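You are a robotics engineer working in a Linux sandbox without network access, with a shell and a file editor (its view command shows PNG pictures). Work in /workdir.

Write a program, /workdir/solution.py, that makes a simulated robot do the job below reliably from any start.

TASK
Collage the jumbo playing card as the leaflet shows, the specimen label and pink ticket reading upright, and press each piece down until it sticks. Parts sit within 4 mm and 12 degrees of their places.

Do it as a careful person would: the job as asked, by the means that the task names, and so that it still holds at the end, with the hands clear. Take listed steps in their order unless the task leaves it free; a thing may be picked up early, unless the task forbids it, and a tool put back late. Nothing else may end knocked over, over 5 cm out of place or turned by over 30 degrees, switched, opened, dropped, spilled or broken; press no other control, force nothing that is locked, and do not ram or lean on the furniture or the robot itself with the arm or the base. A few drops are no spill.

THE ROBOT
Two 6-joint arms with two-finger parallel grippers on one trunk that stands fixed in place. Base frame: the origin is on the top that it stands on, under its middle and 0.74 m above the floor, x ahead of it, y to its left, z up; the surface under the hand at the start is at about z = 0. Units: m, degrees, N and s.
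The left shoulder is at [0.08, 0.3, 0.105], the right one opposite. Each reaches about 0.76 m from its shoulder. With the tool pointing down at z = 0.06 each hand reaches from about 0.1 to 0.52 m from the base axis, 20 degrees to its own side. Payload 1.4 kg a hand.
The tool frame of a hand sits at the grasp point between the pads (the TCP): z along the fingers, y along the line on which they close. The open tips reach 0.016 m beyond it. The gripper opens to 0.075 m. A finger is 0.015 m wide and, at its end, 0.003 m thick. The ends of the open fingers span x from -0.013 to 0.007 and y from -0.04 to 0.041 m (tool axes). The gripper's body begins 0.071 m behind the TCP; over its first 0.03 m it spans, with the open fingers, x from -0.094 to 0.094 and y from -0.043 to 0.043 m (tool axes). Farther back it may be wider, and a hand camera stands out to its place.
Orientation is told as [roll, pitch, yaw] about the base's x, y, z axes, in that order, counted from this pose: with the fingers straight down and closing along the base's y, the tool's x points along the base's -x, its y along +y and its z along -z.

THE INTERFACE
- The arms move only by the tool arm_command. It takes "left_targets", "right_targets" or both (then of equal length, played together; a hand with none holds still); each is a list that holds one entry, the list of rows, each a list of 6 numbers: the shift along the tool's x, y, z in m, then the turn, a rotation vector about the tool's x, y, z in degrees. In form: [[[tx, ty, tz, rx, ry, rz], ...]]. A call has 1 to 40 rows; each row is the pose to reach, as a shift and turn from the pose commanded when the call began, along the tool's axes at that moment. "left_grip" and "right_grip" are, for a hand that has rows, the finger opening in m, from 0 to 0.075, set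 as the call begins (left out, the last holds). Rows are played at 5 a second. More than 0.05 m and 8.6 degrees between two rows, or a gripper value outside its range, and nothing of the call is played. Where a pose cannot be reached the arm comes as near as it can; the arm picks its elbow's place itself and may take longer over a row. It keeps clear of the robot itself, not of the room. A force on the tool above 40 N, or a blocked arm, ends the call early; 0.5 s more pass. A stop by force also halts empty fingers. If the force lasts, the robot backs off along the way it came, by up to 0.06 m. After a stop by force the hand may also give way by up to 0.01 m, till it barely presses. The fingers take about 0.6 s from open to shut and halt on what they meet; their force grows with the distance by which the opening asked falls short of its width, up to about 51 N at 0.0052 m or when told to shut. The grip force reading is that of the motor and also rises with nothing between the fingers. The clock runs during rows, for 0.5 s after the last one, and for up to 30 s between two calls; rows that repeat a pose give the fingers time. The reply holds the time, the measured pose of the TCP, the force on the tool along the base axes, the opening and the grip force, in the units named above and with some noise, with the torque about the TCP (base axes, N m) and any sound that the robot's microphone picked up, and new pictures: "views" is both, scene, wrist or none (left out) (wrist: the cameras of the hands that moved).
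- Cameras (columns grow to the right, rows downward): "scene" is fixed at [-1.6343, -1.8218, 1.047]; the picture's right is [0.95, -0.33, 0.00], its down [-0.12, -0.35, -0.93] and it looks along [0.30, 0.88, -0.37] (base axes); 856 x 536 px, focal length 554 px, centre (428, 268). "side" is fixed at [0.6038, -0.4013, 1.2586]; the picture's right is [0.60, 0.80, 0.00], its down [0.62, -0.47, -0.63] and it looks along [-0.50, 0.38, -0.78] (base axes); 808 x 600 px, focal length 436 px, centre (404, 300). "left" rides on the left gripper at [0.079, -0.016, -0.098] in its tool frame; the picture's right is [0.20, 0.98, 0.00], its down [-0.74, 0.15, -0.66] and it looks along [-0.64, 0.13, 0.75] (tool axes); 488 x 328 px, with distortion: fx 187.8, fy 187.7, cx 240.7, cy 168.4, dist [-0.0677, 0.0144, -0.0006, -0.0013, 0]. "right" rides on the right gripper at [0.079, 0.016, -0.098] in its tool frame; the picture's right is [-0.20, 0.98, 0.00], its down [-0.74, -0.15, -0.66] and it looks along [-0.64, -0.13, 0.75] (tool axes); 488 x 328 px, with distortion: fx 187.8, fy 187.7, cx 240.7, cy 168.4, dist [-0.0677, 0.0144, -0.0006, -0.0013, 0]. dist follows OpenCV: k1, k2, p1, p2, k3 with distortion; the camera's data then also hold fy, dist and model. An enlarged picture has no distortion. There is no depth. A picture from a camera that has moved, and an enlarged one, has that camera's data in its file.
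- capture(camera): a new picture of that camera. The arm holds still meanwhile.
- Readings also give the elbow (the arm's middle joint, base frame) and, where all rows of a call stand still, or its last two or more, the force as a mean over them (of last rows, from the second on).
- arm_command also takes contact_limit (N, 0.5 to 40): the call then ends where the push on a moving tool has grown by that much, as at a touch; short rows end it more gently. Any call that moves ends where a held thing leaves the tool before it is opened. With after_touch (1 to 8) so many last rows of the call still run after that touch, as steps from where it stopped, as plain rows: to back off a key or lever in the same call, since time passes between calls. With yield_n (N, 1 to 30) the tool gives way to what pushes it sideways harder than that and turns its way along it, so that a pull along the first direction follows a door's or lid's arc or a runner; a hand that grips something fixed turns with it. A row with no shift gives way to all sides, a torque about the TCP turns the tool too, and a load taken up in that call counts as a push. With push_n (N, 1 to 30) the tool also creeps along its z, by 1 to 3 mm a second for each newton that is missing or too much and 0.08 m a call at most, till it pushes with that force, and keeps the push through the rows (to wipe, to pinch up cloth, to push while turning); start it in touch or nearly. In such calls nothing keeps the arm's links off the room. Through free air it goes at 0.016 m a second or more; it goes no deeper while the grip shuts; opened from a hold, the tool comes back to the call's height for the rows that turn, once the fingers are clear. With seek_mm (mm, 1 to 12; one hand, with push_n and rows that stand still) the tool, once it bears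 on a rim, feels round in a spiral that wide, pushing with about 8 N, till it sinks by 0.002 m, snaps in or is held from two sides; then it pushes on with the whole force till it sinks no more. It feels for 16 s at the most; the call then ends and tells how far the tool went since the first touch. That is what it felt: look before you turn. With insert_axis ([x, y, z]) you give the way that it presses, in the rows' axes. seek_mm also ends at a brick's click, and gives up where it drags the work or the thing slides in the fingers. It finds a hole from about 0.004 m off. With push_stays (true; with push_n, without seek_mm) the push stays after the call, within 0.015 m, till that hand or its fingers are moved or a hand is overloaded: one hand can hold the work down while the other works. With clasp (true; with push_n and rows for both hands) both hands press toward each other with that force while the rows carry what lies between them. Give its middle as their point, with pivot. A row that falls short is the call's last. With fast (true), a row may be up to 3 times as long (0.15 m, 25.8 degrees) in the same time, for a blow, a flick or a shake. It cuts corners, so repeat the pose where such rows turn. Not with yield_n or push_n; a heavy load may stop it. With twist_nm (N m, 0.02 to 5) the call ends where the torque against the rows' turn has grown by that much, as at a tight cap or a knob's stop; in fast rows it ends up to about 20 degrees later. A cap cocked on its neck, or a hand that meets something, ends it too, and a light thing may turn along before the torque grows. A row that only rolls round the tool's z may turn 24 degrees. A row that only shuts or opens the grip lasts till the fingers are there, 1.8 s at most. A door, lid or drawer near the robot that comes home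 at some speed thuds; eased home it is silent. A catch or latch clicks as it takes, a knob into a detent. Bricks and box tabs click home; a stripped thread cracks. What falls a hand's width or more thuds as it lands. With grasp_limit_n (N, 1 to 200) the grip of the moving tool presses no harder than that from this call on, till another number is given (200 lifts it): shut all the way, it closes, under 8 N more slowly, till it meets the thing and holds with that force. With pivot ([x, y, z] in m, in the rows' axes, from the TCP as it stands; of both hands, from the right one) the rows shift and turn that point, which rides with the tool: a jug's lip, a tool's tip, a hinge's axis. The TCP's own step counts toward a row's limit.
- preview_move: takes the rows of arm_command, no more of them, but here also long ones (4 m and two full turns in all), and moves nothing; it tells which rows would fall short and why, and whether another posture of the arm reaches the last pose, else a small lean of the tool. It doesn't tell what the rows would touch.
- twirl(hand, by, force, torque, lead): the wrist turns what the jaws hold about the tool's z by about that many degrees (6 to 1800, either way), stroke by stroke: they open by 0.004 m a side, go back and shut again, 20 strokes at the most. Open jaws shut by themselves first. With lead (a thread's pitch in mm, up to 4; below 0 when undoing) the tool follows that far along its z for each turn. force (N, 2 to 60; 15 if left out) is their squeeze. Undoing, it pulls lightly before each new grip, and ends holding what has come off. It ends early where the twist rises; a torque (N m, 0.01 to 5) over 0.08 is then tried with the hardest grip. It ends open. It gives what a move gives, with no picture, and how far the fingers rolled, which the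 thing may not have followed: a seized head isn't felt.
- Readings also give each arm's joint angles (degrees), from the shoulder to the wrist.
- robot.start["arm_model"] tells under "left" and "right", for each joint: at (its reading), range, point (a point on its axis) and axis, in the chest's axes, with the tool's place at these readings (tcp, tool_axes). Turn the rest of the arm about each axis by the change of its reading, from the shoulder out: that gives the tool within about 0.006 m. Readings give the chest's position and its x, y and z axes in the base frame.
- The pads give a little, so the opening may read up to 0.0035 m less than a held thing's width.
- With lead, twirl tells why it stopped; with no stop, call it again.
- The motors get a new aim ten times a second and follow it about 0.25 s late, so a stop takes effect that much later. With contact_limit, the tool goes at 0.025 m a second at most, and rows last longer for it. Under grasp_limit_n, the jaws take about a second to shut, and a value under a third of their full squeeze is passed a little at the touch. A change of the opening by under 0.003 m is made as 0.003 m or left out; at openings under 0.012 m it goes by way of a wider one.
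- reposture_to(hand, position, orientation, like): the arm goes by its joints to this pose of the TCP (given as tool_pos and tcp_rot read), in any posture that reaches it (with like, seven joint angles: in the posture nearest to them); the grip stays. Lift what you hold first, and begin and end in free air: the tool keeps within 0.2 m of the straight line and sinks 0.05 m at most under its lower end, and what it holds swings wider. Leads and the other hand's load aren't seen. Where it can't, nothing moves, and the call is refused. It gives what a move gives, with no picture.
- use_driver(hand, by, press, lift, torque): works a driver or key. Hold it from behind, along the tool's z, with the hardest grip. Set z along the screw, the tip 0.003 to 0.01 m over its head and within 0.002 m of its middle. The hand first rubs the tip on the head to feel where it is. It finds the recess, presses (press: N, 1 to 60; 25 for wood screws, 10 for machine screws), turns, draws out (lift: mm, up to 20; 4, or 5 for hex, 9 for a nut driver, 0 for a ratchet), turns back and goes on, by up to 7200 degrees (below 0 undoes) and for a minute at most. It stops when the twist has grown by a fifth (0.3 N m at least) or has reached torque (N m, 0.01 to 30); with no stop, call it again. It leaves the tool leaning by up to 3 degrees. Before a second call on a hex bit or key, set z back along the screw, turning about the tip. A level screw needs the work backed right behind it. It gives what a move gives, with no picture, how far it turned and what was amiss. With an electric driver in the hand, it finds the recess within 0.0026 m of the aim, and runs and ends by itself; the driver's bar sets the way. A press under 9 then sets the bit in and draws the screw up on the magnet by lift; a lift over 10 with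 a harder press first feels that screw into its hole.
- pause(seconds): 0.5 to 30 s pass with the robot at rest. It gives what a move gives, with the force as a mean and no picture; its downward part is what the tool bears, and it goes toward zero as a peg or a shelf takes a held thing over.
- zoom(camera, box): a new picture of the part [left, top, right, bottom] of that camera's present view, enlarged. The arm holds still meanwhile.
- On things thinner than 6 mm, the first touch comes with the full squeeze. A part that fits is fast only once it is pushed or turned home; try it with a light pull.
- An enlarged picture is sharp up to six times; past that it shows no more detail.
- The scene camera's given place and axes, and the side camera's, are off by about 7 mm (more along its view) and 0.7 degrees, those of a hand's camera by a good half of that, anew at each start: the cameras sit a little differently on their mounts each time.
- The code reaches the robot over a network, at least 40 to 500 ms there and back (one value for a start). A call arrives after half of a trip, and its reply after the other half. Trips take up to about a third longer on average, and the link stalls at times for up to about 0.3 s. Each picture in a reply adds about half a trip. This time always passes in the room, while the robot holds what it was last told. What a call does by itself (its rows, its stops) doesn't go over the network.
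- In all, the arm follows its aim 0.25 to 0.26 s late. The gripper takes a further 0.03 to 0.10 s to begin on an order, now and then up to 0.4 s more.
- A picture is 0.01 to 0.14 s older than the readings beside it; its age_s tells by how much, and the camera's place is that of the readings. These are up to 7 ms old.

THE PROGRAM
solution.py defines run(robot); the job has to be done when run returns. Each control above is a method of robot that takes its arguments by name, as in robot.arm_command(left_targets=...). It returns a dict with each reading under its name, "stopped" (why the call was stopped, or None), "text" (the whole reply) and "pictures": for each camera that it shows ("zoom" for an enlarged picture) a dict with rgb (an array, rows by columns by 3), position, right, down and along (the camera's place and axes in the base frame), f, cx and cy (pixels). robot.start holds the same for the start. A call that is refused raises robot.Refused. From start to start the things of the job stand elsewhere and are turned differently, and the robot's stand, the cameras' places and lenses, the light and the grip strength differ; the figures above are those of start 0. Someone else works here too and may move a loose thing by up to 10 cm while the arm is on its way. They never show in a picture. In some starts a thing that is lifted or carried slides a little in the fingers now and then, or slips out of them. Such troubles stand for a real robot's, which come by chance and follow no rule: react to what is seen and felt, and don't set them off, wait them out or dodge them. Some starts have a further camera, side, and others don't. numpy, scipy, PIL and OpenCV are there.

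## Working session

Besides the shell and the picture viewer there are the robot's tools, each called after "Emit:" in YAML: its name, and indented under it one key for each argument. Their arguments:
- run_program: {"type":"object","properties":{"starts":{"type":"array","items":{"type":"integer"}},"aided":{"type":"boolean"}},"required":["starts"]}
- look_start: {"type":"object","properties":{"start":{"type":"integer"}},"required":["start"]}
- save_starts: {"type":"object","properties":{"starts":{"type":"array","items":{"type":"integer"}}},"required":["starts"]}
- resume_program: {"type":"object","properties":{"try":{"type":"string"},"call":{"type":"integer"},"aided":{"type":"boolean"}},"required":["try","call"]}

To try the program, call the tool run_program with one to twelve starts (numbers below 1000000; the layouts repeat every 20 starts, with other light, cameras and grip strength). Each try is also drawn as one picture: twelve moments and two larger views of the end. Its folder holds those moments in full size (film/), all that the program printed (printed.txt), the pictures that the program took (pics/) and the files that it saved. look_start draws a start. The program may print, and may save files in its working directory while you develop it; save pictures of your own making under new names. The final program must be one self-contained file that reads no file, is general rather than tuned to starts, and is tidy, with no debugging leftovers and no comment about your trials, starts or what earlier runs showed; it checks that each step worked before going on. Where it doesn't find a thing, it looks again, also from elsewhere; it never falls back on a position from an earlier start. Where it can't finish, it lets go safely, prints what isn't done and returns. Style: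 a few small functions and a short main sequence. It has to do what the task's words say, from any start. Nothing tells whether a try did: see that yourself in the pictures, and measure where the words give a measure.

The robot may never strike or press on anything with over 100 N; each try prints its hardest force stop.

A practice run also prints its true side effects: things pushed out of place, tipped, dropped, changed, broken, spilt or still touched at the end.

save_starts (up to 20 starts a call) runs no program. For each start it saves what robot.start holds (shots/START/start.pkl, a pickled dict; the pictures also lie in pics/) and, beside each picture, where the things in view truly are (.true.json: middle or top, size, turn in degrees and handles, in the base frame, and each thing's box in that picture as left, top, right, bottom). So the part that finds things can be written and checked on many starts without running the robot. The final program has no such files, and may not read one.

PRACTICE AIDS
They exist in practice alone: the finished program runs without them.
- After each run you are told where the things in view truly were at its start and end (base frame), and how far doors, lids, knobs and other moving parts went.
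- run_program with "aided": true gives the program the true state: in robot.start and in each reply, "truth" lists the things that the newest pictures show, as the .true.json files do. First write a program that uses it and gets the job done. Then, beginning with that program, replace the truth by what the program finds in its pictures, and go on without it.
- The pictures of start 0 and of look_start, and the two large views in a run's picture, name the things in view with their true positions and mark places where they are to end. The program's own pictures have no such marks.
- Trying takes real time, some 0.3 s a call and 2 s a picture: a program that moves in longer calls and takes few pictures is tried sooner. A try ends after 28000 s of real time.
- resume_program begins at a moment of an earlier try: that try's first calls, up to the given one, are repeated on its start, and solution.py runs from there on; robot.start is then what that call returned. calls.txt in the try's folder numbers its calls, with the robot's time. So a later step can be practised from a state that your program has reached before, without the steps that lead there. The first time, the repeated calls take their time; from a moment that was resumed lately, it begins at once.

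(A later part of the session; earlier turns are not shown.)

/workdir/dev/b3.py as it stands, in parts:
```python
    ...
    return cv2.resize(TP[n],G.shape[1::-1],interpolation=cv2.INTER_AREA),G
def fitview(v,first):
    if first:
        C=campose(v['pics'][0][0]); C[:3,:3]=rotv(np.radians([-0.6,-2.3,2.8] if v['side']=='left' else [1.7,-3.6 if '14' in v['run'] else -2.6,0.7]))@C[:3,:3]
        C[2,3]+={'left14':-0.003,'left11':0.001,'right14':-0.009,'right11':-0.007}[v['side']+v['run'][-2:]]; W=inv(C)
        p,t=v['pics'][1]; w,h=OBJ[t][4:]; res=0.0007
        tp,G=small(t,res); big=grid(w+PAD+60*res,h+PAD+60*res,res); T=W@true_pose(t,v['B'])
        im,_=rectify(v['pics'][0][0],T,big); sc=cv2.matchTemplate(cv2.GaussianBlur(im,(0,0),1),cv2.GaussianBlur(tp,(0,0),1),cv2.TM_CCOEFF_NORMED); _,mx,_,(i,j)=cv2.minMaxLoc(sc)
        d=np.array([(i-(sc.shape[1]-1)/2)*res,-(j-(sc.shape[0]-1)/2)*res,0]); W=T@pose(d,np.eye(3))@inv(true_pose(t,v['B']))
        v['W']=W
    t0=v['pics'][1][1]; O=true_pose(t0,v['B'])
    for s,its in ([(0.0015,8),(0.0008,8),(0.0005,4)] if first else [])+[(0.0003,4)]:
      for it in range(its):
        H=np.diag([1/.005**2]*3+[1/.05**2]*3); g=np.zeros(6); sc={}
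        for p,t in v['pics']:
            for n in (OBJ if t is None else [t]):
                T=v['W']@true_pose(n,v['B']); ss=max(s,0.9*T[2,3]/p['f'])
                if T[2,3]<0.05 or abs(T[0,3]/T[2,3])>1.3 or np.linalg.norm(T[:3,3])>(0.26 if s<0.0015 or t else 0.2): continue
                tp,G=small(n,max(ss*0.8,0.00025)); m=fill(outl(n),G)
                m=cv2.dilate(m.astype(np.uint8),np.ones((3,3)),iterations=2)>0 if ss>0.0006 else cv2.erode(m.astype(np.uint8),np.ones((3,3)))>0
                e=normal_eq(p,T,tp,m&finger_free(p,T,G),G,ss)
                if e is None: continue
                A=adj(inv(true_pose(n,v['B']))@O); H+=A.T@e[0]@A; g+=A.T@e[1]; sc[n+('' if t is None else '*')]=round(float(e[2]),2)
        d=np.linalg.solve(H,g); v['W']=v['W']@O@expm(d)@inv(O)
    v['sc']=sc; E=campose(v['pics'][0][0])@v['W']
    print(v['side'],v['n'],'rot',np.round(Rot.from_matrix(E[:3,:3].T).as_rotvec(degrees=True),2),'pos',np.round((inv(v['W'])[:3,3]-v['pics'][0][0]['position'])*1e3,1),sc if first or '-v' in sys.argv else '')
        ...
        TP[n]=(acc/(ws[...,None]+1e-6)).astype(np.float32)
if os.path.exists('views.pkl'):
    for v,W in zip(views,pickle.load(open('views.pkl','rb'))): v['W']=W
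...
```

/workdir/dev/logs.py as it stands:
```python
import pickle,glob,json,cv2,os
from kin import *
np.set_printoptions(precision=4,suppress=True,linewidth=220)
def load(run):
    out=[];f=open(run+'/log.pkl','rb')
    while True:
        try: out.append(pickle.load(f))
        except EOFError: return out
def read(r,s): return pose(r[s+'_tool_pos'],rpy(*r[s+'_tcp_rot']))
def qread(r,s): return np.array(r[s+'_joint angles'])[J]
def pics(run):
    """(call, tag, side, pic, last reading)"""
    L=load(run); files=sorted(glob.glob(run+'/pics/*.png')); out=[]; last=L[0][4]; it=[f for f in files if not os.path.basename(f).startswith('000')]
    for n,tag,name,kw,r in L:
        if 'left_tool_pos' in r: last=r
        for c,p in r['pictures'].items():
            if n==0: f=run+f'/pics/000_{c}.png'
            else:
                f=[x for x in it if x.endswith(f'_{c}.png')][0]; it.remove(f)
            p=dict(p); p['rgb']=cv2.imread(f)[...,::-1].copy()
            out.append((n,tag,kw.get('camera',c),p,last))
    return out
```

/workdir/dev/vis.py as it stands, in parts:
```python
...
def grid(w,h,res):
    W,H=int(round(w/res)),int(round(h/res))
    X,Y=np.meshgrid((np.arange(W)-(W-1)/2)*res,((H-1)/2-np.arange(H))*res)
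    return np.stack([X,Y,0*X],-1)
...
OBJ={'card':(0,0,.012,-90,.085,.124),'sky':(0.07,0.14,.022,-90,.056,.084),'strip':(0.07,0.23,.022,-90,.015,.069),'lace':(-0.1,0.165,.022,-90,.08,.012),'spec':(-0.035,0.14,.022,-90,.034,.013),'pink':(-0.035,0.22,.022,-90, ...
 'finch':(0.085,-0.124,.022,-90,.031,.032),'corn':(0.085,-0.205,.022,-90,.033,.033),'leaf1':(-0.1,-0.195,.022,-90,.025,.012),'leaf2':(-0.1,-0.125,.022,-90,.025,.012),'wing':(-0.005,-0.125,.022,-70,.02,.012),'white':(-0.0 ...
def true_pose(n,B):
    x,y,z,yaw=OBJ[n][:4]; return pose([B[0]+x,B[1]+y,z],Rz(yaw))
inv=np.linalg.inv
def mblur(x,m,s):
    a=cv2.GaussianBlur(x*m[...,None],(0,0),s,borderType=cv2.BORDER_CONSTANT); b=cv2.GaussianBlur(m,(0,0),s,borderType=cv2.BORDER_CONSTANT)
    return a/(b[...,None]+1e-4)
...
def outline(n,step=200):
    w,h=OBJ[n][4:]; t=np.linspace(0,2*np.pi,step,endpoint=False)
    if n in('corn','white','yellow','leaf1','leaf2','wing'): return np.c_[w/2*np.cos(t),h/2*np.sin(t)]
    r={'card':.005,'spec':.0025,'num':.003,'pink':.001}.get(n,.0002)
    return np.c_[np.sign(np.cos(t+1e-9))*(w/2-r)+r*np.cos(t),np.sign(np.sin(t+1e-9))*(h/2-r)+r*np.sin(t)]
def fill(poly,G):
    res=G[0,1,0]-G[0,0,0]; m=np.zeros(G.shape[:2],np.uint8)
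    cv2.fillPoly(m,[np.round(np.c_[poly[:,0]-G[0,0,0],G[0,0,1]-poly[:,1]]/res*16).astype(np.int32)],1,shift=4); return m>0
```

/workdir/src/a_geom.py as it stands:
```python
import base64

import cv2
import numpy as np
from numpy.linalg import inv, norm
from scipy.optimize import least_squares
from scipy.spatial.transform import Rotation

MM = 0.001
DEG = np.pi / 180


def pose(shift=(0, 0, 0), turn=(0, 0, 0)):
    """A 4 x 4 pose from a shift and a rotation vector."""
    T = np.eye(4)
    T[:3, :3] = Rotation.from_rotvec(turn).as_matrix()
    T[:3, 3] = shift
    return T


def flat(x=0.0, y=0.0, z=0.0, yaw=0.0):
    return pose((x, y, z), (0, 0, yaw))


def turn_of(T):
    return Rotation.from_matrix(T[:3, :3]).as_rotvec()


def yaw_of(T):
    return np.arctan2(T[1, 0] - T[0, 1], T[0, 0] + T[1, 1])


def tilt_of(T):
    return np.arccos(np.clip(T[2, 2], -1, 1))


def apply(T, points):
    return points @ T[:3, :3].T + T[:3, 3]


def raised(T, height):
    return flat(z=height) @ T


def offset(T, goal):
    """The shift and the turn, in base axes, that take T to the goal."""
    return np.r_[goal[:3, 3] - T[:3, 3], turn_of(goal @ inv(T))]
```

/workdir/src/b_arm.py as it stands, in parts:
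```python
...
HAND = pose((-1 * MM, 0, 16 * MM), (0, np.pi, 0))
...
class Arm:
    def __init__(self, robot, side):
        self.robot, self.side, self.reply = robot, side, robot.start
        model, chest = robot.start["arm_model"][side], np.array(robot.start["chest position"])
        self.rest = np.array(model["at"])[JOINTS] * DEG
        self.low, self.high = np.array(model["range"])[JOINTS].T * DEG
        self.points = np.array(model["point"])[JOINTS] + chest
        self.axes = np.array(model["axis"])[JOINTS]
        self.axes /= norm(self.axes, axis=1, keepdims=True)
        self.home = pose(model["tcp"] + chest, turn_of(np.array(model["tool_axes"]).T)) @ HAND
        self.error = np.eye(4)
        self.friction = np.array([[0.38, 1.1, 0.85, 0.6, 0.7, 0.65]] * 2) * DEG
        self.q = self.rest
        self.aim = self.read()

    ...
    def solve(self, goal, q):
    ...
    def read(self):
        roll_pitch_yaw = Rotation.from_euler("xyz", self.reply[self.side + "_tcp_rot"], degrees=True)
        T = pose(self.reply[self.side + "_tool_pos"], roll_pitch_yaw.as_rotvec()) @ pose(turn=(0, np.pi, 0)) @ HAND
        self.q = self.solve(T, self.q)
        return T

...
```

View /tmp/a.png

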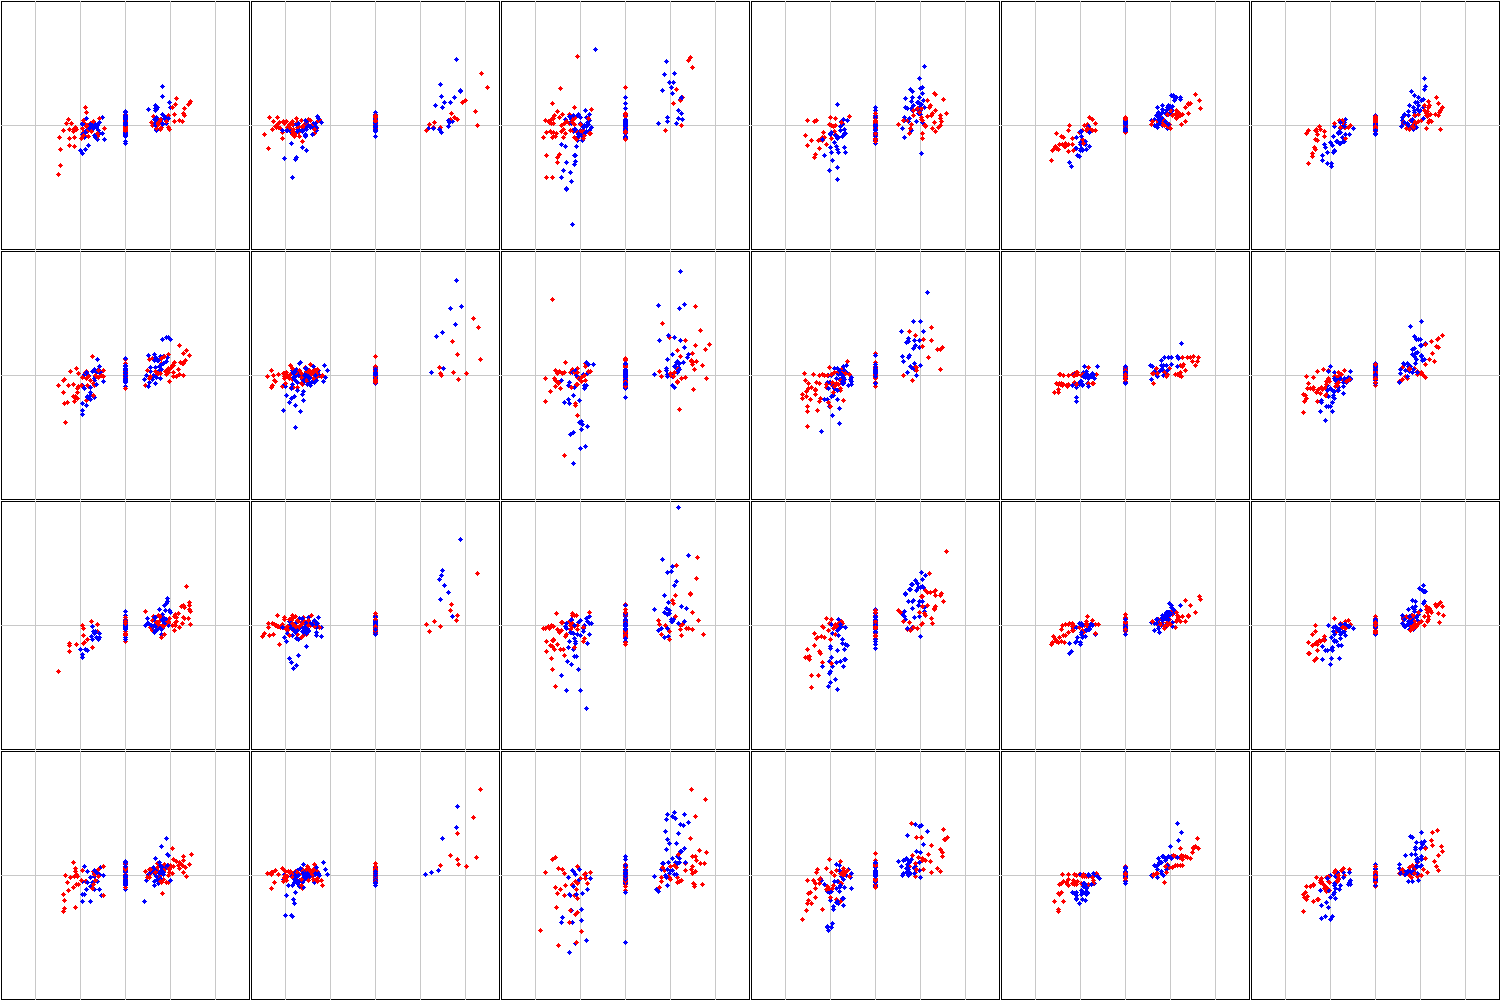

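```bash
cd /workdir/dev; cat > mkatlas.py <<'E'
from vis import *
import sys,base64,textwrap
TP,FIN=pickle.load(open(sys.argv[1],'rb')); Q=int(sys.argv[2])
ORDER=['card','sky','lace','strip','pink','spec','leaf2','corn','finch','wing','num','white','yellow']
board=np.array([150,130,100.])
def clean(n):
    im=TP[n].astype('f').copy(); w,h=OBJ[n][4:]; G=grid(w+.004,h+.004,1/6000)
    m=fill(FIN if n=='finch' else outline(n),G).astype('f')
    if n=='card':
        im=cv2.warpAffine(im,np.array([[1,0,1.5],[0,1,1.8]]),im.shape[1::-1],borderMode=cv2.BORDER_REPLICATE)
        g=im.mean(2); ok=(cv2.erode(m,np.ones((9,9)))>0)&(G[...,1]>-0.0505)
        bg=cv2.dilate(cv2.GaussianBlur(g,(0,0),1.5),np.ones((25,25))); bg=mblur(bg[...,None],ok.astype('f'),10)[...,0]
        r=np.clip(g/np.maximum(bg,1)*1.04,0,1); r[~ok]=1; r=np.where(r>0.93,1,r/0.93)
        line=np.zeros(g.shape,np.uint8); o=np.array([[-40,-48],[40,-48],[40,-60],[-40,-60]])*6
        cv2.polylines(line,[np.round(np.c_[(g.shape[1]-1)/2+o[:,0],(g.shape[0]-1)/2-o[:,1]]*16).astype(np.int32)],True,255,2,cv2.LINE_AA,4)
        line=cv2.GaussianBlur(line.astype('f')/255,(0,0),0.8)
        r=np.where(G[...,1]>-0.0505,r,1-0.6*line); im=r[...,None]*np.array([200,200,195.])
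    m=cv2.GaussianBlur(m,(0,0),0.8)[...,None]
    inner=cv2.erode(m[...,0],np.ones((4,4)))>0.9
    im=np.where(inner[...,None],im,mblur(im,inner.astype('f'),2.5))
    return im*m+board*(1-m)
cells=[cv2.resize(clean(n),None,fx=.5,fy=.5,interpolation=cv2.INTER_AREA) for n in ORDER]
H=max(c.shape[0] for c in cells)
A=np.hstack([np.vstack([c,np.zeros((H-c.shape[0],c.shape[1],3))+board]) for c in cells]).clip(0,255).round().astype(np.uint8)
ok,buf=cv2.imencode('.webp',A[...,::-1],[cv2.IMWRITE_WEBP_QUALITY,Q]); s=base64.b64encode(buf.tobytes()).decode()
print(A.shape,len(buf),len(s)//116+1,'lines')
open('../src/z_atlas.py','w').write('\n\n# The prints of the kit side by side, in the order of KIT, as a WebP picture.\nPRINTS = """\n'+'\n'.join(textwrap.wrap(s,116))+'\n"""\n')
D=cv2.imdecode(buf,1); cv2.imwrite('/tmp/a.png',cv2.resize(np.vstack([D[:,:780],np.pad(D[:130,780:],((0,0),(0,1560-D.shape[1]),(0,0)))]),None,fx=1.9,fy=1.9,interpolation=cv2.INTER_CUBIC))
E
python mkatlas.py tp6.pkl 90; python mkatlas.py tp6.pkl 50;  python mkatlas.py tp6.pkl 72
```

```text
Traceback (most recent call last):
  File "/workdir/dev/mkatlas.py", line 22, in <module>
    cells=[cv2.resize(clean(n),None,fx=.5,fy=.5,interpolation=cv2.INTER_AREA) for n in ORDER]
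                      ~~~~~^^^
  File "/workdir/dev/mkatlas.py", line 12, in clean
    bg=cv2.dilate(cv2.GaussianBlur(g,(0,0),1.5),np.ones((25,25))); bg=mblur(bg[...,None],ok.astype('f'),10)[...,0]
                                                                      ~~~~~^^^^^^^^^^^^^^^^^^^^^^^^^^^^^^^^
  File "/workdir/dev/vis.py", line 35, in mblur
    return a/(b[...,None]+1e-4)
           ~^^~~~~~~~~~~~~~~~~~
ValueError: operands could not be broadcast together with shapes (768,534) (768,534,1) 
Traceback (most recent call last):
  File "/workdir/dev/mkatlas.py", line 22, in <module>
    cells=[cv2.resize(clean(n),None,fx=.5,fy=.5,interpolation=cv2.INTER_AREA) for n in ORDER]
                      ~~~~~^^^
  File "/workdir/dev/mkatlas.py", line 12, in clean
    bg=cv2.dilate(cv2.GaussianBlur(g,(0,0),1.5),np.ones((25,25))); bg=mblur(bg[...,None],ok.astype('f'),10)[...,0]
                                                                      ~~~~~^^^^^^^^^^^^^^^^^^^^^^^^^^^^^^^^
  File "/workdir/dev/vis.py", line 35, in mblur
    return a/(b[...,None]+1e-4)
           ~^^~~~~~~~~~~~~~~~~~
ValueError: operands could not be broadcast together with shapes (768,534) (768,534,1) 
Traceback (most recent call last):
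  File "/workdir/dev/mkatlas.py", line 22, in <module>
    cells=[cv2.resize(clean(n),None,fx=.5,fy=.5,interpolation=cv2.INTER_AREA) for n in ORDER]
                      ~~~~~^^^
  File "/workdir/dev/mkatlas.py", line 12, in clean
    bg=cv2.dilate(cv2.GaussianBlur(g,(0,0),1.5),np.ones((25,25))); bg=mblur(bg[...,None],ok.astype('f'),10)[...,0]
                                                                      ~~~~~^^^^^^^^^^^^^^^^^^^^^^^^^^^^^^^^
  File "/workdir/dev/vis.py", line 35, in mblur
    return a/(b[...,None]+1e-4)
           ~^^~~~~~~~~~~~~~~~~~
ValueError: operands could not be broadcast together with shapes (768,534) (768,534,1) 
```

View /tmp/a.png

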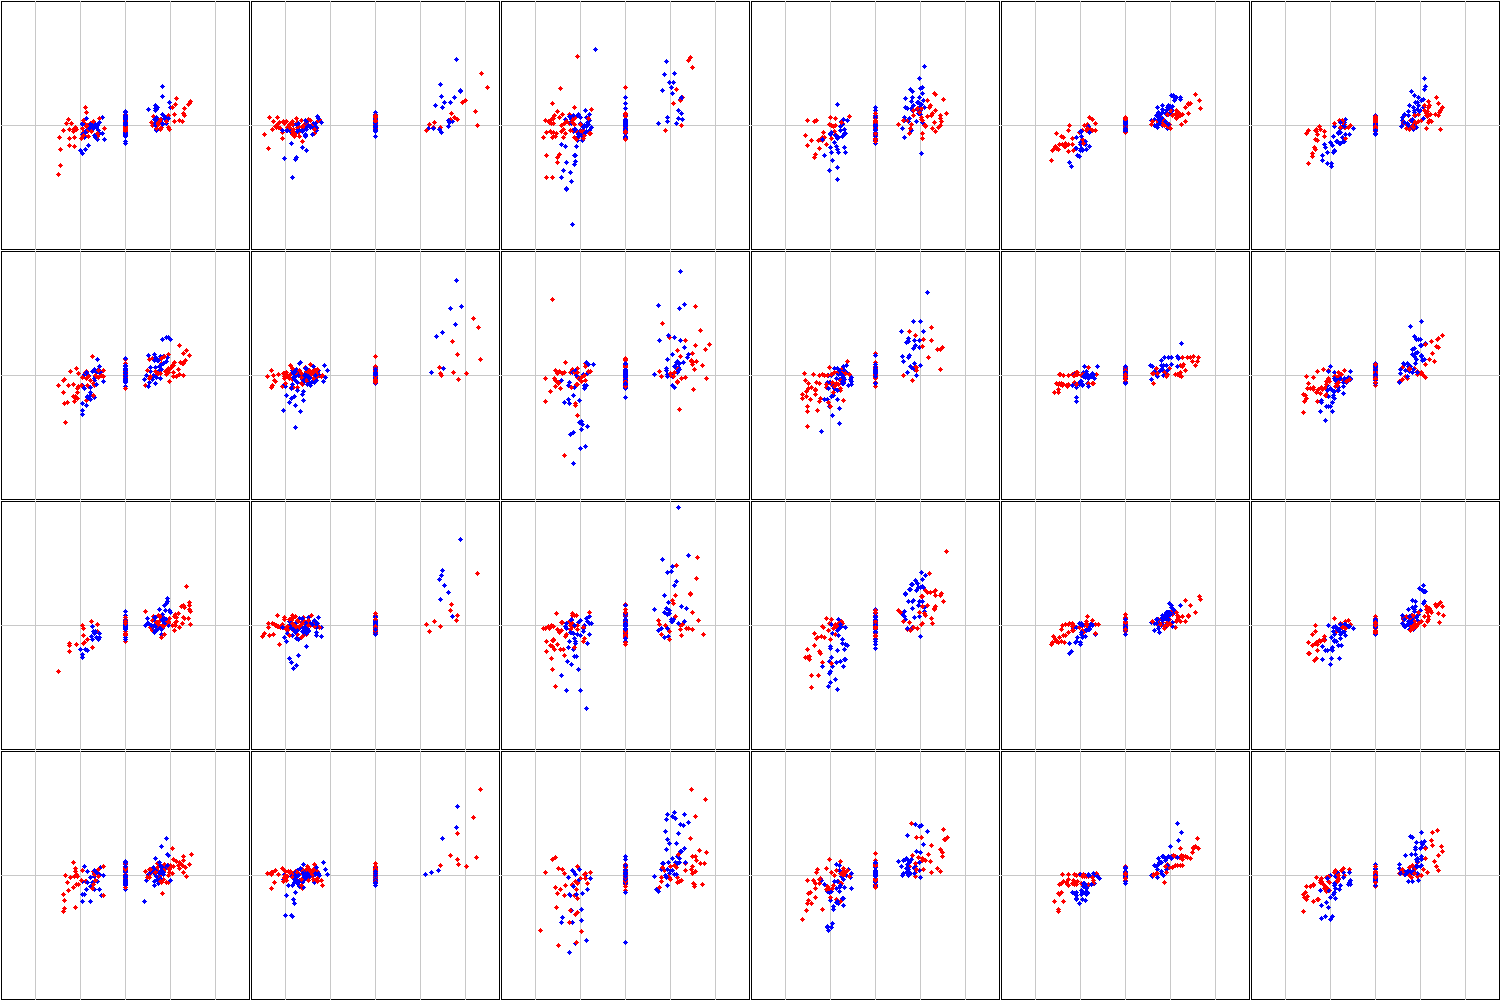

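```bash
cd /workdir/dev; sed -i "s/bg=mblur(bg\[...,None\],ok/bg=mblur(np.dstack([bg]*3),ok/" mkatlas.py; python mkatlas.py tp6.pkl 90 && python mkatlas.py tp6.pkl 50 &&  python mkatlas.py tp6.pkl 72
```

```text
(384, 1593, 3) 28170 324 linesTraceback (most recent call last):
  File "/workdir/dev/mkatlas.py", line 28, in <module>
    D=cv2.imdecode(buf,1); cv2.imwrite('/tmp/a.png',cv2.resize(np.vstack([D[:,:780],np.pad(D[:130,780:],((0,0),(0,1560-D.shape[1]),(0,0)))]),None,fx=1.9,fy=1.9,interpolation=cv2.INTER_CUBIC))
                                                                                    ~~~~~~^^^^^^^^^^^^^^^^^^^^^^^^^^^^^^^^^^^^^^^^^^^^^^^^
    pad_width = _as_pairs(pad_width, array.ndim, as_index=True)
    raise ValueError("index can't contain negative values")
ValueError: index can't contain negative values
```

```bash
cd /workdir/dev; sed -i "s/D\[:,:780\]/D[:,:800]/; s/D\[:130,780:\]/D[:130,800:]/; s/1560-D/1600-D/" mkatlas.py; python mkatlas.py tp6.pkl 30 && python mkatlas.py tp6.pkl 75 &&  python mkatlas.py tp6.pkl 55
```

```text
(384, 1593, 3) 9622 111 lines
(384, 1593, 3) 15606 180 lines
(384, 1593, 3) 12914 149 lines
```

View /tmp/a.png

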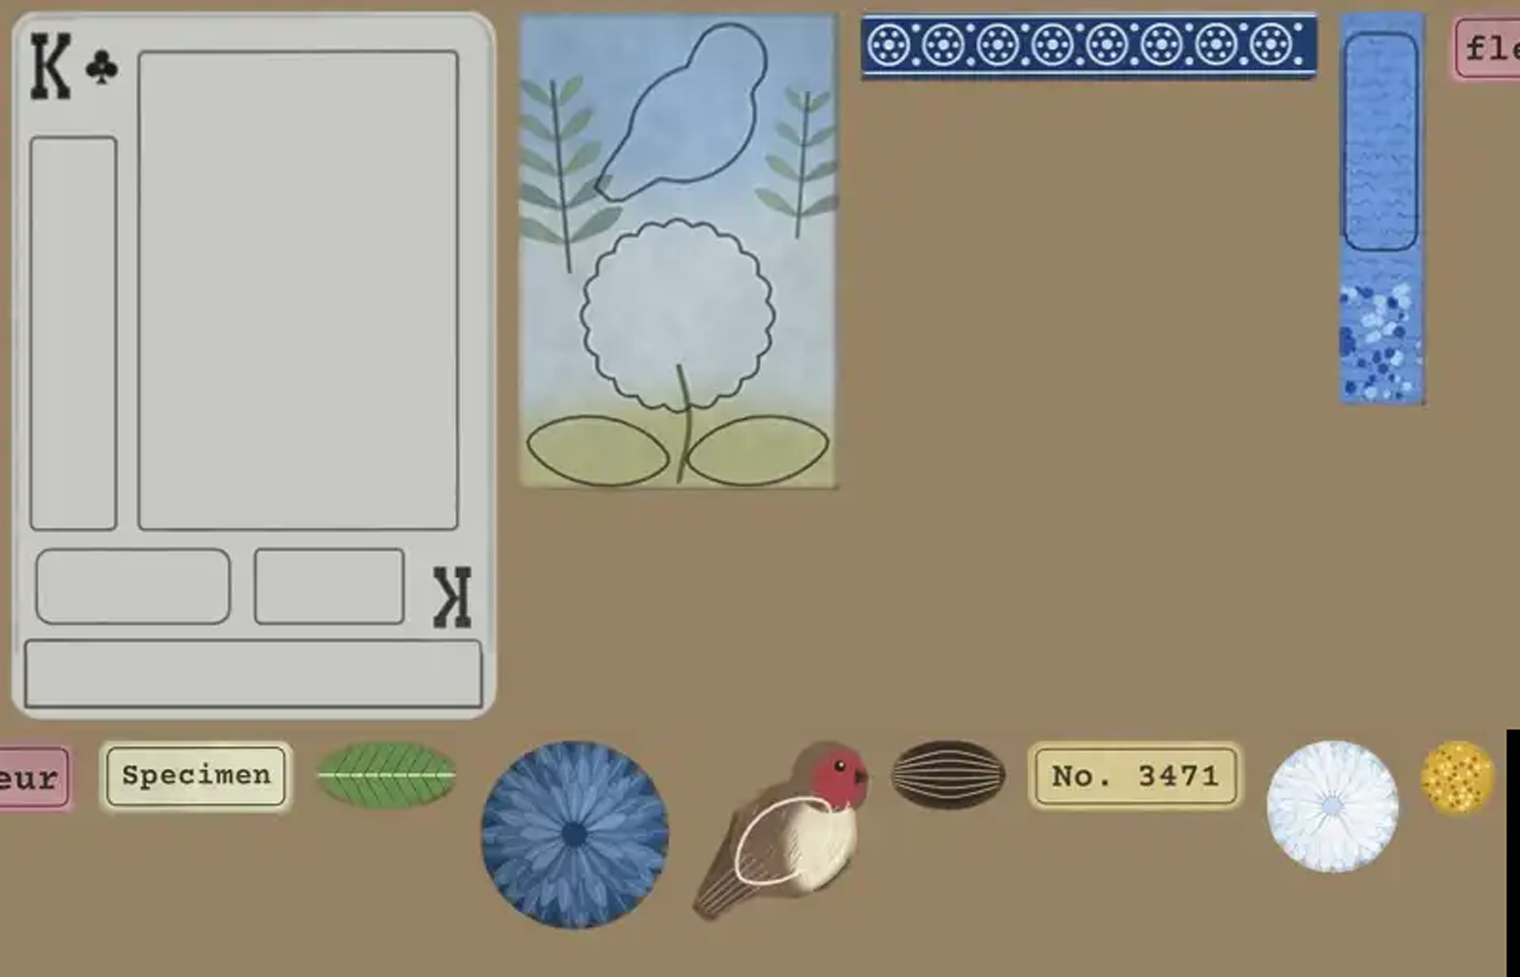

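```bash
cd /workdir/src; cat > c_kit.py <<'E'


THICK = 4 * MM
PRINT_SCALE, PRINT_RIM = 3 / MM, 2 * MM
ANY_WAY = range(0, 180, 18)
BIRD = [(-15.2, -13), (-9.2, -0.6), (-8, 3.5), (-5.1, 6.7), (1.7, 9), (3.1, 13.2), (5.9, 15.7), (9.4, 16.1),
        (13.4, 14.1), (15.4, 10), (15, 6.3), (13, 3.5), (13.4, -1), (12.2, -5.9), (8.2, -10), (2.9, -11.6),
        (-4.1, -11), (-12.4, -15.7)]

# The kit in the leaflet's order, in mm and degrees: name, shape, size, places on the card (right, up, turn),
# layer, the lines along which the fingers may close on it, and in how many turns the leaflet draws it alike.
KIT = [
    ("playing card", "box", (85, 124), [(0, 0, 0)], 0, [], 1),
    ("sky panel", "box", (56, 84), [(8, 13, 0)], 1, [0], 1),
    ("lace border", "box", (80, 12), [(0, -54, 0)], 1, [90], 2),
    ("script strip", "box", (15, 69), [(-31.5, 5.5, 0)], 1, [0], 1),
    ("pink ticket", "box", (26, 13), [(13.5, -39, 0)], 1, [0, 90], 1),
    ("specimen label", "box", (34, 13), [(-21, -39, 0)], 1, [0, 90], 1),
    ("leaf", "oval", (25, 12), [(-6, -22.1, -8), (22, -22.1, 8)], 2, [90], 2),
    ("cornflower", "oval", (33, 33), [(8, 1.6, 0)], 2, ANY_WAY, 20),
    ("finch", "bird", (31, 32), [(8.3, 37, 0)], 2, [132], 1),
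    ("wing", "oval", (20, 12), [(9, 35.5, 40)], 3, [90], 2),
    ("number label", "box", (38, 12), [(-31.6, 17.1, 90)], 2, [90], 2),
    ("white flower", "oval", (23, 23), [(8, 1.6, 0)], 3, ANY_WAY, 14),
    ("yellow centre", "oval", (13, 13), [(8, 1.6, 0)], 4, ANY_WAY, 20),
]


class Part:
    """A flat part. Its frame lies in the middle of its top: x to the print's right, y to the print's top."""

    def __init__(self, name, shape, size, place, layer, grips, alike, art):
        self.name, self.grips, self.alike, self.art = name, grips, alike, art
        self.size = np.array(size) * MM
        self.place = flat(place[0] * MM, place[1] * MM, layer * THICK, place[2] * DEG)
        around = np.linspace(0, 2 * np.pi, 40, endpoint=False)
        outline = {"box": np.array([(1, 1), (-1, 1), (-1, -1), (1, -1)]) * self.size / 2,
                   "oval": np.c_[np.cos(around), np.sin(around)] * self.size / 2,
                   "bird": np.array(BIRD) * MM}[shape]
        self.outline = np.c_[outline, np.zeros(len(outline))]
        self.solid = np.vstack([self.outline, self.outline - (0, 0, THICK)])
        self.radius = norm(outline, axis=1).max()
        self.pose = None


def unpack_kit():
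    sheet = cv2.imdecode(np.frombuffer(base64.b64decode(PRINTS), np.uint8), cv2.IMREAD_COLOR)[..., ::-1]
    parts, left = [], 0
    for name, shape, size, places, *rest in KIT:
        width, height = np.round((np.array(size) * MM + 2 * PRINT_RIM) * PRINT_SCALE).astype(int)
        art = sheet[:height, left:left + width].astype(np.float32)
        parts += [Part(name, shape, size, place, *rest, art) for place in places]
        left += width
    return parts
E
cat > d_vis.py <<'E'


# Sections through a finger in mm: height, near and far edge, inner face, outer face at the near and far edge.
FINGER = [(0, -6.2, 6, 0.1, 2.85, 2.3), (26.7, -6.3, 29, 0.8, 7.55, 4), (70, -6.4, 63.3, 3.5, 25.8, 26.2)]


def finger_solids(opening):
    """The two fingers as convex point sets in the hand frame."""
    solids = []
    for side in (1, -1):
        rings = [[(x * MM, side * (opening / 2 + y * MM), height * MM)
                  for x, y in ((near, inner), (far, inner), (near, outer_near), (far, outer_far))]
                 for height, near, far, inner, outer_near, outer_far in FINGER]
        solids += [np.array(lower + upper) for lower, upper in zip(rings, rings[1:])]
    return solids


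def camera_pose(picture):
    return pose(picture["position"], turn_of(np.c_[picture["right"], picture["down"], picture["along"]]))


class View:
    """A picture without distortion, with its camera's pose and the solids that hide parts of it."""

    def __init__(self, picture, camera, hiders):
        self.rgb, self.camera, self.hiders = picture["rgb"].astype(np.float32), camera, hiders
        f = picture["f"]
        self.lens = np.array([[f, 0, picture["cx"] - 0.5], [0, f, picture["cy"] - 0.5], [0, 0, 1]])

    def project(self, points):
        rays = apply(inv(self.camera), points) @ self.lens.T
        return rays[..., :2] / rays[..., 2:]

    def sharpness(self, T):
        """Pixels to the metre at T."""
        return self.lens[0, 0] / norm(T[:3, 3] - self.camera[:3, 3])


class Plan:
    """A view redrawn square on the plane of pose T, out to `half` on either side, with `scale` pixels a metre."""

    def __init__(self, view, T, half, scale):
        self.view, self.T, self.scale = view, T, scale
        self.eye = apply(inv(T), view.camera[:3, 3])
        self.middle = np.ceil(np.ones(2) * half * scale)
        self.size = tuple((2 * self.middle + 1).astype(int))
        to_plane = np.array([[1, 0, -self.middle[0]], [0, -1, self.middle[1]], [0, 0, scale]])
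        warp = view.lens @ (inv(view.camera) @ T)[:3, [0, 1, 3]] @ to_plane
        flags = cv2.INTER_LINEAR | cv2.WARP_INVERSE_MAP
        self.seen = cv2.warpPerspective(shrunk(view.rgb, view.sharpness(T) / scale), warp, self.size, flags=flags,
                                        borderMode=cv2.BORDER_REPLICATE)
        self.clear = cv2.warpPerspective(np.ones(view.rgb.shape[:2], np.uint8), warp, self.size, flags=flags)
        for solid in view.hiders:
            self.hide(self.clear, apply(inv(T), solid))

    def pixels(self, points):
        rays = points - self.eye
        on_plane = self.eye[:2] + rays[:, :2] * (self.eye[2] / np.maximum(-rays[:, 2:], 5 * MM))
        return (on_plane * (1, -1) * self.scale + self.middle).astype(np.float32)

    def hide(self, mask, solid):
        hull = np.round(cv2.convexHull(self.pixels(solid))).astype(np.int32)
        cv2.fillConvexPoly(mask, hull, 0)
        cv2.polylines(mask, [hull], True, 0, max(1, round(1.6 * MM * self.scale)))

    def draw(self, members, rim):
        """How the (part, pose in T) pairs should look: colours, where they show, and their heights."""
        colours, heights = np.zeros_like(self.seen), np.zeros(self.clear.shape)
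        shown = np.zeros_like(self.clear)
        for part, at in sorted(members, key=lambda member: member[1][2, 3]):
            corners = np.array([(0, 0, 0), (0.01, 0, 0), (0, 0.01, 0)])
            in_print = corners[:, :2] * (1, -1) * PRINT_SCALE + (np.array(part.art.shape[1::-1]) - 1) / 2
            warp = cv2.getAffineTransform(in_print.astype(np.float32), self.pixels(apply(at, corners)))
            art = cv2.warpAffine(shrunk(part.art, PRINT_SCALE / self.scale), warp, self.size,
                                 borderMode=cv2.BORDER_REPLICATE)
            edge = [np.round(self.pixels(apply(at, part.outline)) * 16).astype(np.int32)]
            face = cv2.fillPoly(np.zeros_like(shown), edge, 1, shift=4)
            cv2.polylines(face, edge, True, int(rim > 0), max(1, round(2 * abs(rim) * self.scale)), shift=4)
            self.hide(shown, apply(at, part.solid))
            face = face > 0
            colours[face], heights[face], shown[face] = art[face], at[2, 3], 1
        return colours, shown, heights


def shrunk(image, factor):
    """The image smoothed for being sampled that many times more coarsely."""
    return cv2.GaussianBlur(image, (0, 0), 0.45 * np.sqrt(factor ** 2 - 1)) if factor > 1.2 else image


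def pattern(image, mask):
    """The image's fine pattern within the mask, free of shading and colour cast."""
    weight = np.dstack([mask] * 3).astype(np.float32)
    fine, coarse = (cv2.GaussianBlur(np.sqrt(image + 8) * weight, (0, 0), sigma)
                    / (cv2.GaussianBlur(weight, (0, 0), sigma) + 1e-4) for sigma in (1.0, 3.5))
    detail = (fine - coarse) / (coarse + 1e-3)
    return detail / (detail[mask > 0].std() + 1e-6)


def extent(members):
    return abs(np.vstack([apply(at, part.outline) for part, at in members])[:, :2]).max(0) + 4 * MM


def refine(view, T, members):
    """Fits the pose of a rigid group of parts to the view, coarse to fine. Gives (likeness, pose)."""
    guess, half, likeness = T, extent(members), 0
    stiffness = np.diag([(6 * MM) ** -2] * 3 + [(3 * DEG) ** -2] * 3)
    finest = min(PRINT_SCALE, view.sharpness(T))
    for scale in np.geomspace(min(finest, 22 / half.max()), finest, 4).repeat(3):
        plan = Plan(view, T, half, scale)
        colours, shown, heights = plan.draw(members, rim=-0.6 * MM)
        mask = shown & plan.clear
        rows, columns = np.nonzero(cv2.erode(mask, np.ones((3, 3))))
        if len(rows) < max(20, 0.15 * shown.sum()):
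            return 0, guess
        seen, model = pattern(plan.seen, mask), pattern(colours, mask)
        down, right = (slope[rows, columns] for slope in np.gradient((seen + model) * scale / 2, axis=(0, 1)))
        seen, model = seen[rows, columns], model[rows, columns]
        rays = np.c_[columns - plan.middle[0], plan.middle[1] - rows, 0 * rows] / scale - plan.eye
        points = plan.eye + rays * (1 - heights[rows, columns, None] / plan.eye[2])
        slopes = np.stack([right, -down, (right * rays[:, :1] - down * rays[:, 1:2]) / plan.eye[2]], axis=-1)
        J = np.concatenate([slopes, np.cross(points[:, None], slopes)], axis=-1).reshape(-1, 6)
        weights = np.repeat(0.05 / (1 + 2 * np.mean((model - seen) ** 2, axis=1)), 3)
        moved = offset(np.eye(4), inv(guess) @ T)
        step = np.linalg.solve(J.T * weights @ J + stiffness, J.T * weights @ (model - seen).ravel() - stiffness @ moved)
        T = T @ pose(step[:3], step[3:])
        likeness = np.sum(seen * model) / (norm(seen) * norm(model) + 1e-9)
    return likeness, T


def search(view, T, members, reach, turns, scale, rim=-0.6 * MM):
    """Slides and turns a group over its plane. Gives the best (likeness, pose) for each turn, best first."""
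    half, found = extent(members), []
    for turn in turns:
        turned = T @ flat(yaw=turn)
        near, wide = Plan(view, turned, half, scale), Plan(view, turned, half + reach, scale)
        colours, shown, _ = near.draw(members, rim)
        if reach < 0.03:
            shown &= near.clear
        if shown.sum() < 20:
            continue
        match = cv2.matchTemplate(np.sqrt(wide.seen), np.sqrt(colours), cv2.TM_CCOEFF_NORMED, mask=shown)
        in_sight = cv2.matchTemplate(wide.clear, shown, cv2.TM_CCORR) > 0.6 * shown.sum()
        _, best, _, corner = cv2.minMaxLoc(np.where(in_sight & (abs(match) < 1), match, 0))
        shift = (corner + near.middle - wide.middle) * (1, -1) / scale
        found.append((best, turned @ flat(*shift)))
    return sorted(found, key=lambda item: -item[0])


def all_turns(part, scale):
    """Turns that lie about two pixels apart at the part's rim."""
    return np.linspace(0, 2 * np.pi, 4 * int(part.radius * scale * 0.7 + 1), endpoint=False)


def identify(view, part, guess, reach):
    """Finds a part near the guess, however it is turned. Gives (likeness, pose)."""
    members, scale = [(part, np.eye(4))], min(16 / part.radius, view.sharpness(guess))
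    tried = []
    for _, T in search(view, guess, members, reach, all_turns(part, scale), scale, rim=1 * MM):
        if len(tried) < 5 and all(norm(turn_of(inv(T) @ other)) > 12 * DEG for _, other in tried):
            tried.append(refine(view, T, members))
    return max(tried, key=lambda item: item[0], default=(0, guess))
E
cat a_geom.py b_arm.py c_kit.py d_vis.py z_atlas.py > ../dev/S.py; cd ../dev; cat > o1.py <<'E'
import vis,time,pickle,sys
from S import *
np.set_printoptions(precision=1,suppress=True,linewidth=200)
P=dict(zip(['card','sky','lace','strip','pink','spec','leaf1','leaf2','corn','finch','wing','num','white','yellow'],unpack_kit()))
sys.argv=['x','tp6.pkl']; g=dict(vars(vis),sys=sys); src=open('b3.py').read(); exec(src[src.index('HR='):src.index('def fitview')],g)
Ws=pickle.load(open('views.pkl','rb'))
for v,W in zip(g['views'],Ws):
    for p,t in v['pics'][1:]:
        hand=vis.read(v['r'],v['side'])@HAND
        view=View(p,camera_pose(p),[apply(hand,s) for s in finger_solids(v['r'][v['side']+'_width'])])
        true=view.camera@W@vis.true_pose(t,v['B']); guess=flat(*vis.true_pose(t,v['B'])[:3,3])
        t0=time.time(); s,T=identify(view,P[t],guess,0.025); e=offset(true,T)
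        print(v['side'],v['n'],'%-7s %.2f'%(t,s),e[:3]*1e3,e[3:]/DEG,'px/mm %.1f  %.1fs'%(view.sharpness(T)*MM,time.time()-t0))
E
python o1.py 2>&1 | tail -70
```

```text
left 2 sky     0.98 [ 0.  -0.  -0.1] [0.2 0.1 0. ] px/mm 2.3  0.7s
left 2 strip   0.98 [ 0.   0.1 -0.2] [ 0.1 -0.2 -0.1] px/mm 2.5  0.4s
left 6 spec    0.99 [ 0.1 -0.1 -0.7] [-1.  -2.4 -0.1] px/mm 5.4  0.5s
left 6 pink    0.98 [ 0.   0.2 -0.5] [ 0.5 -2.1  0.1] px/mm 5.4  0.5s
left 6 sky     0.98 [-0.1  0.   0.1] [-0.1  0.1 -0. ] px/mm 1.9  0.5s
left 11 spec    0.99 [ 0.1 -0.  -0.1] [-0.2 -0.5 -0. ] px/mm 4.8  0.5s
left 11 pink    0.99 [ 0.2  0.  -0.4] [ 0.5 -0.7  0.3] px/mm 5.3  0.5s
left 11 num     0.98 [ 0.1  0.2 -0.4] [ 0.8 -0.5 -0.3] px/mm 3.4  0.4s
left 11 lace    0.98 [-0.  0.  0.] [ 0.1 -1.   0. ] px/mm 3.5  0.5s
left 17 card    0.98 [ 0.4  0.3 -0.5] [-0.  -0.2 -0.1] px/mm 1.6  0.6s
left 17 sky     0.98 [-0. -0.  0.] [-0.1 -0.1 -0. ] px/mm 1.9  0.5s
left 21 card    0.97 [0.3 0.3 0. ] [-0.1  0.1  0. ] px/mm 1.6  0.7s
left 21 card    0.98 [ 0.3  0.2 -0. ] [-0.1  0.1 -0. ] px/mm 2.6  1.1s
left 21 card    0.96 [ 0.4  0.3 -0.1] [-0.1  0.1 -0. ] px/mm 3.1  1.2s
right 38 finch   0.98 [ 0.2  0.1 -0.5] [ 0.  -0.9 -0.3] px/mm 4.1  0.4s
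right 38 corn    0.97 [ 0.  0. -0.] [ 0.1 -0.  -0. ] px/mm 3.9  0.5s
right 42 yellow  0.90 [ 0.6 -1.6 -2.9] [-0.1 -2.5  1.5] px/mm 5.2  0.7s
right 42 white   0.35 [ 0.7  0.1 -3.2] [ -1.5  -3.9 -97.4] px/mm 4.9  0.5s
right 42 wing    0.96 [ 0.7  1.1 -2.6] [ 1.6 -2.5  0.4] px/mm 5.0  0.5s
right 42 corn    0.97 [ 0.1 -0.  -0.1] [-0.  -0.1  0.1] px/mm 3.4  0.5s
right 48 leaf1   0.89 [ 0.5 -4.4 -3.9] [-0.7 -1.  -0.2] px/mm 5.4  0.5s
right 48 leaf2   0.88 [ 0.6 -2.4 -3.4] [ 1.5 -1.9  0.3] px/mm 5.9  0.5s
right 48 wing    0.98 [ 3.  -0.1 -3.4] [ 1.2 -1.6  0.5] px/mm 4.7  0.5s
right 48 white   0.13 [ 5.7 41.2 -5.7] [  -4.    -6.7 -131.2] px/mm 3.8  0.5s
right 54 card    0.98 [1.  0.8 0.8] [ 0.2  0.2 -0.4] px/mm 1.6  0.6s
right 54 finch   0.98 [ 0.2 -0.2 -0.3] [ 0.1 -0.2  0. ] px/mm 3.5  0.4s
right 58 card    0.98 [ 0.3  0.3 -0. ] [0.  0.1 0. ] px/mm 1.6  0.7s
right 58 card    0.68 [ 0.2  0.3 -1.8] [ 0.3  3.2 -0. ] px/mm 2.7  1.1s
right 58 card    0.24 [-15.2   1.8   0.9] [ 0.5  3.3 -1.4] px/mm 3.3  1.3s
left 2 sky     0.98 [-0.   0.   0.2] [ 0.1 -0.1 -0. ] px/mm 2.2  0.6s
left 2 strip   0.98 [-0.  -0.1  0.1] [ 0.   0.1 -0.1] px/mm 2.5  0.4s
left 6 spec    0.99 [ 0.  -0.  -0.2] [-0.3  0.2 -0.1] px/mm 5.2  0.5s
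left 6 pink    0.99 [-0.  -0.   0.2] [-0.2  0.3 -0. ] px/mm 5.2  0.5s
left 6 sky     0.96 [0.  0.1 0.1] [-0.1 -0.   0. ] px/mm 1.9  0.5s
left 11 spec    0.99 [-0.3  0.2  0.5] [ 0.2 -0.   0.1] px/mm 4.7  0.5s
left 11 pink    0.99 [-0.1 -0.   0.1] [0.1 0.2 0. ] px/mm 5.2  0.5s
left 11 num     0.98 [-0.1 -0.1  0.2] [0.4 0.2 0.1] px/mm 3.3  0.4s
left 11 lace    0.99 [0. 0. 0.] [ 0.  -0.1  0. ] px/mm 3.3  0.5s
left 17 card    0.98 [ 0.6  0.3 -0.8] [ 0.2  0.2 -0. ] px/mm 1.5  0.6s
left 17 sky     0.85 [ 0.   0.  -0.1] [0.  0.2 0. ] px/mm 1.9  0.5s
left 21 card    0.97 [ 0.4  0.3 -0.1] [0.  0.1 0. ] px/mm 1.6  0.7s
left 21 card    0.98 [ 0.3  0.3 -0.1] [0. 0. 0.] px/mm 2.6  1.1s
left 21 card    0.98 [ 0.4  0.3 -0.1] [-0.  0.  0.] px/mm 3.0  1.3s
right 38 finch   0.98 [-0.  -0.   0.1] [-0.4  0.5  0. ] px/mm 3.8  0.5s
right 38 corn    0.97 [-0.1  0.2  0.5] [ 0.1  0.2 -0.1] px/mm 3.6  0.5s
right 42 yellow  0.91 [-0.3  0.5  1.1] [-1.3  1.2 -0.3] px/mm 5.1  0.8s
right 42 white   0.81 [-0.   0.   0.2] [-2.1  0.9 -0.2] px/mm 4.7  0.6s
right 42 wing    0.97 [-0.3 -0.7  1.4] [-0.7  1.4 -0.1] px/mm 4.9  0.6s
right 42 corn    0.96 [-0.2  0.   0.3] [-0.  -0.1  0.1] px/mm 3.4  0.5s
right 48 leaf1   0.84 [-0.6  1.1  3.6] [ -0.3  -4.3 179.5] px/mm 5.3  0.5s
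right 48 leaf2   0.97 [-0.  -0.   0.2] [-2.2  0.5 -0.4] px/mm 5.6  0.5s
right 48 wing    0.98 [-1.3 -0.2  1.7] [-0.1  0.9  0.3] px/mm 4.8  0.5s
right 48 white   0.46 [-1.9  1.1  2.6] [   0.9    6.4 -179.8] px/mm 3.8  0.5s
right 54 card    0.98 [1.2 0.7 0.4] [-0.1  0.3 -0.3] px/mm 1.5  0.6s
right 54 finch   0.96 [-0.2  0.2  0.4] [-0.3  0.8  0.1] px/mm 3.4  0.4s
right 58 card    0.98 [0.3 0.3 0.1] [-0.   0.1  0. ] px/mm 1.6  0.7s
right 58 card    0.98 [0.3 0.3 0.1] [0.1 0.1 0. ] px/mm 2.6  1.1s
right 58 card    0.98 [0.3 0.2 0.1] [0.  0.1 0. ] px/mm 3.0  1.3s
```

```bash
cd /workdir/dev; cat > o2.py <<'E'
exec(open('o1.py').read().split('for v,W in')[0])
ims=[]
for v,W in zip(g['views'],Ws):
    for p,t in v['pics'][1:]:
        if t!='white': continue
        view=View(p,camera_pose(p),[]); true=view.camera@W@vis.true_pose(t,v['B'])
        s,T=refine(view,true,[(P[t],np.eye(4))]); e=offset(true,T); print(round(s,2),e[:3]*1e3,e[3:]/DEG)
        pl=Plan(view,true,0.015,3000); c,m,_=pl.draw([(P[t],np.eye(4))],-0.0006); print(pl.seen[m>0].mean(0),pl.seen[m>0].std(0))
        a=Plan(view,true,0.015,12000).seen
        ims.append(np.vstack([a,cv2.resize(pattern(pl.seen,m)*40*m[...,None]+128,a.shape[:2],interpolation=cv2.INTER_CUBIC)]))
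ims[-1][361:]=cv2.resize(pattern(c,m)*40*m[...,None]+128,a.shape[:2],interpolation=cv2.INTER_CUBIC)
cv2.imwrite('/tmp/a.png',np.hstack(ims)[...,::-1].clip(0,255))
E
python o2.py
```

```text
0.8 [-0.1  0.   0.4] [-0.6  0.2 -0.1]
[235.3 246.  251.1] [16.2 10.4  5.1]
0.03 [-5.8  3.4  6.7] [-1.7 -0.5 -1.2]
[127.  134.7 142.7] [ 89.4  98.2 109.1]
0.81 [ 0.1  0.  -0.3] [-0.8  0.1 -0.1]
[243.3 248.3 251.9] [12.8  8.6  4.4]
0.82 [-1.   0.4  1.2] [-0.3 -0.2  0.1]
[203.9 210.5 222.7] [16.3 13.9 11.7][ WARN:0@0.916] global loadsave.cpp:1063 imwrite_ Unsupported depth image for selected encoder is fallbacked to CV_8U.
```

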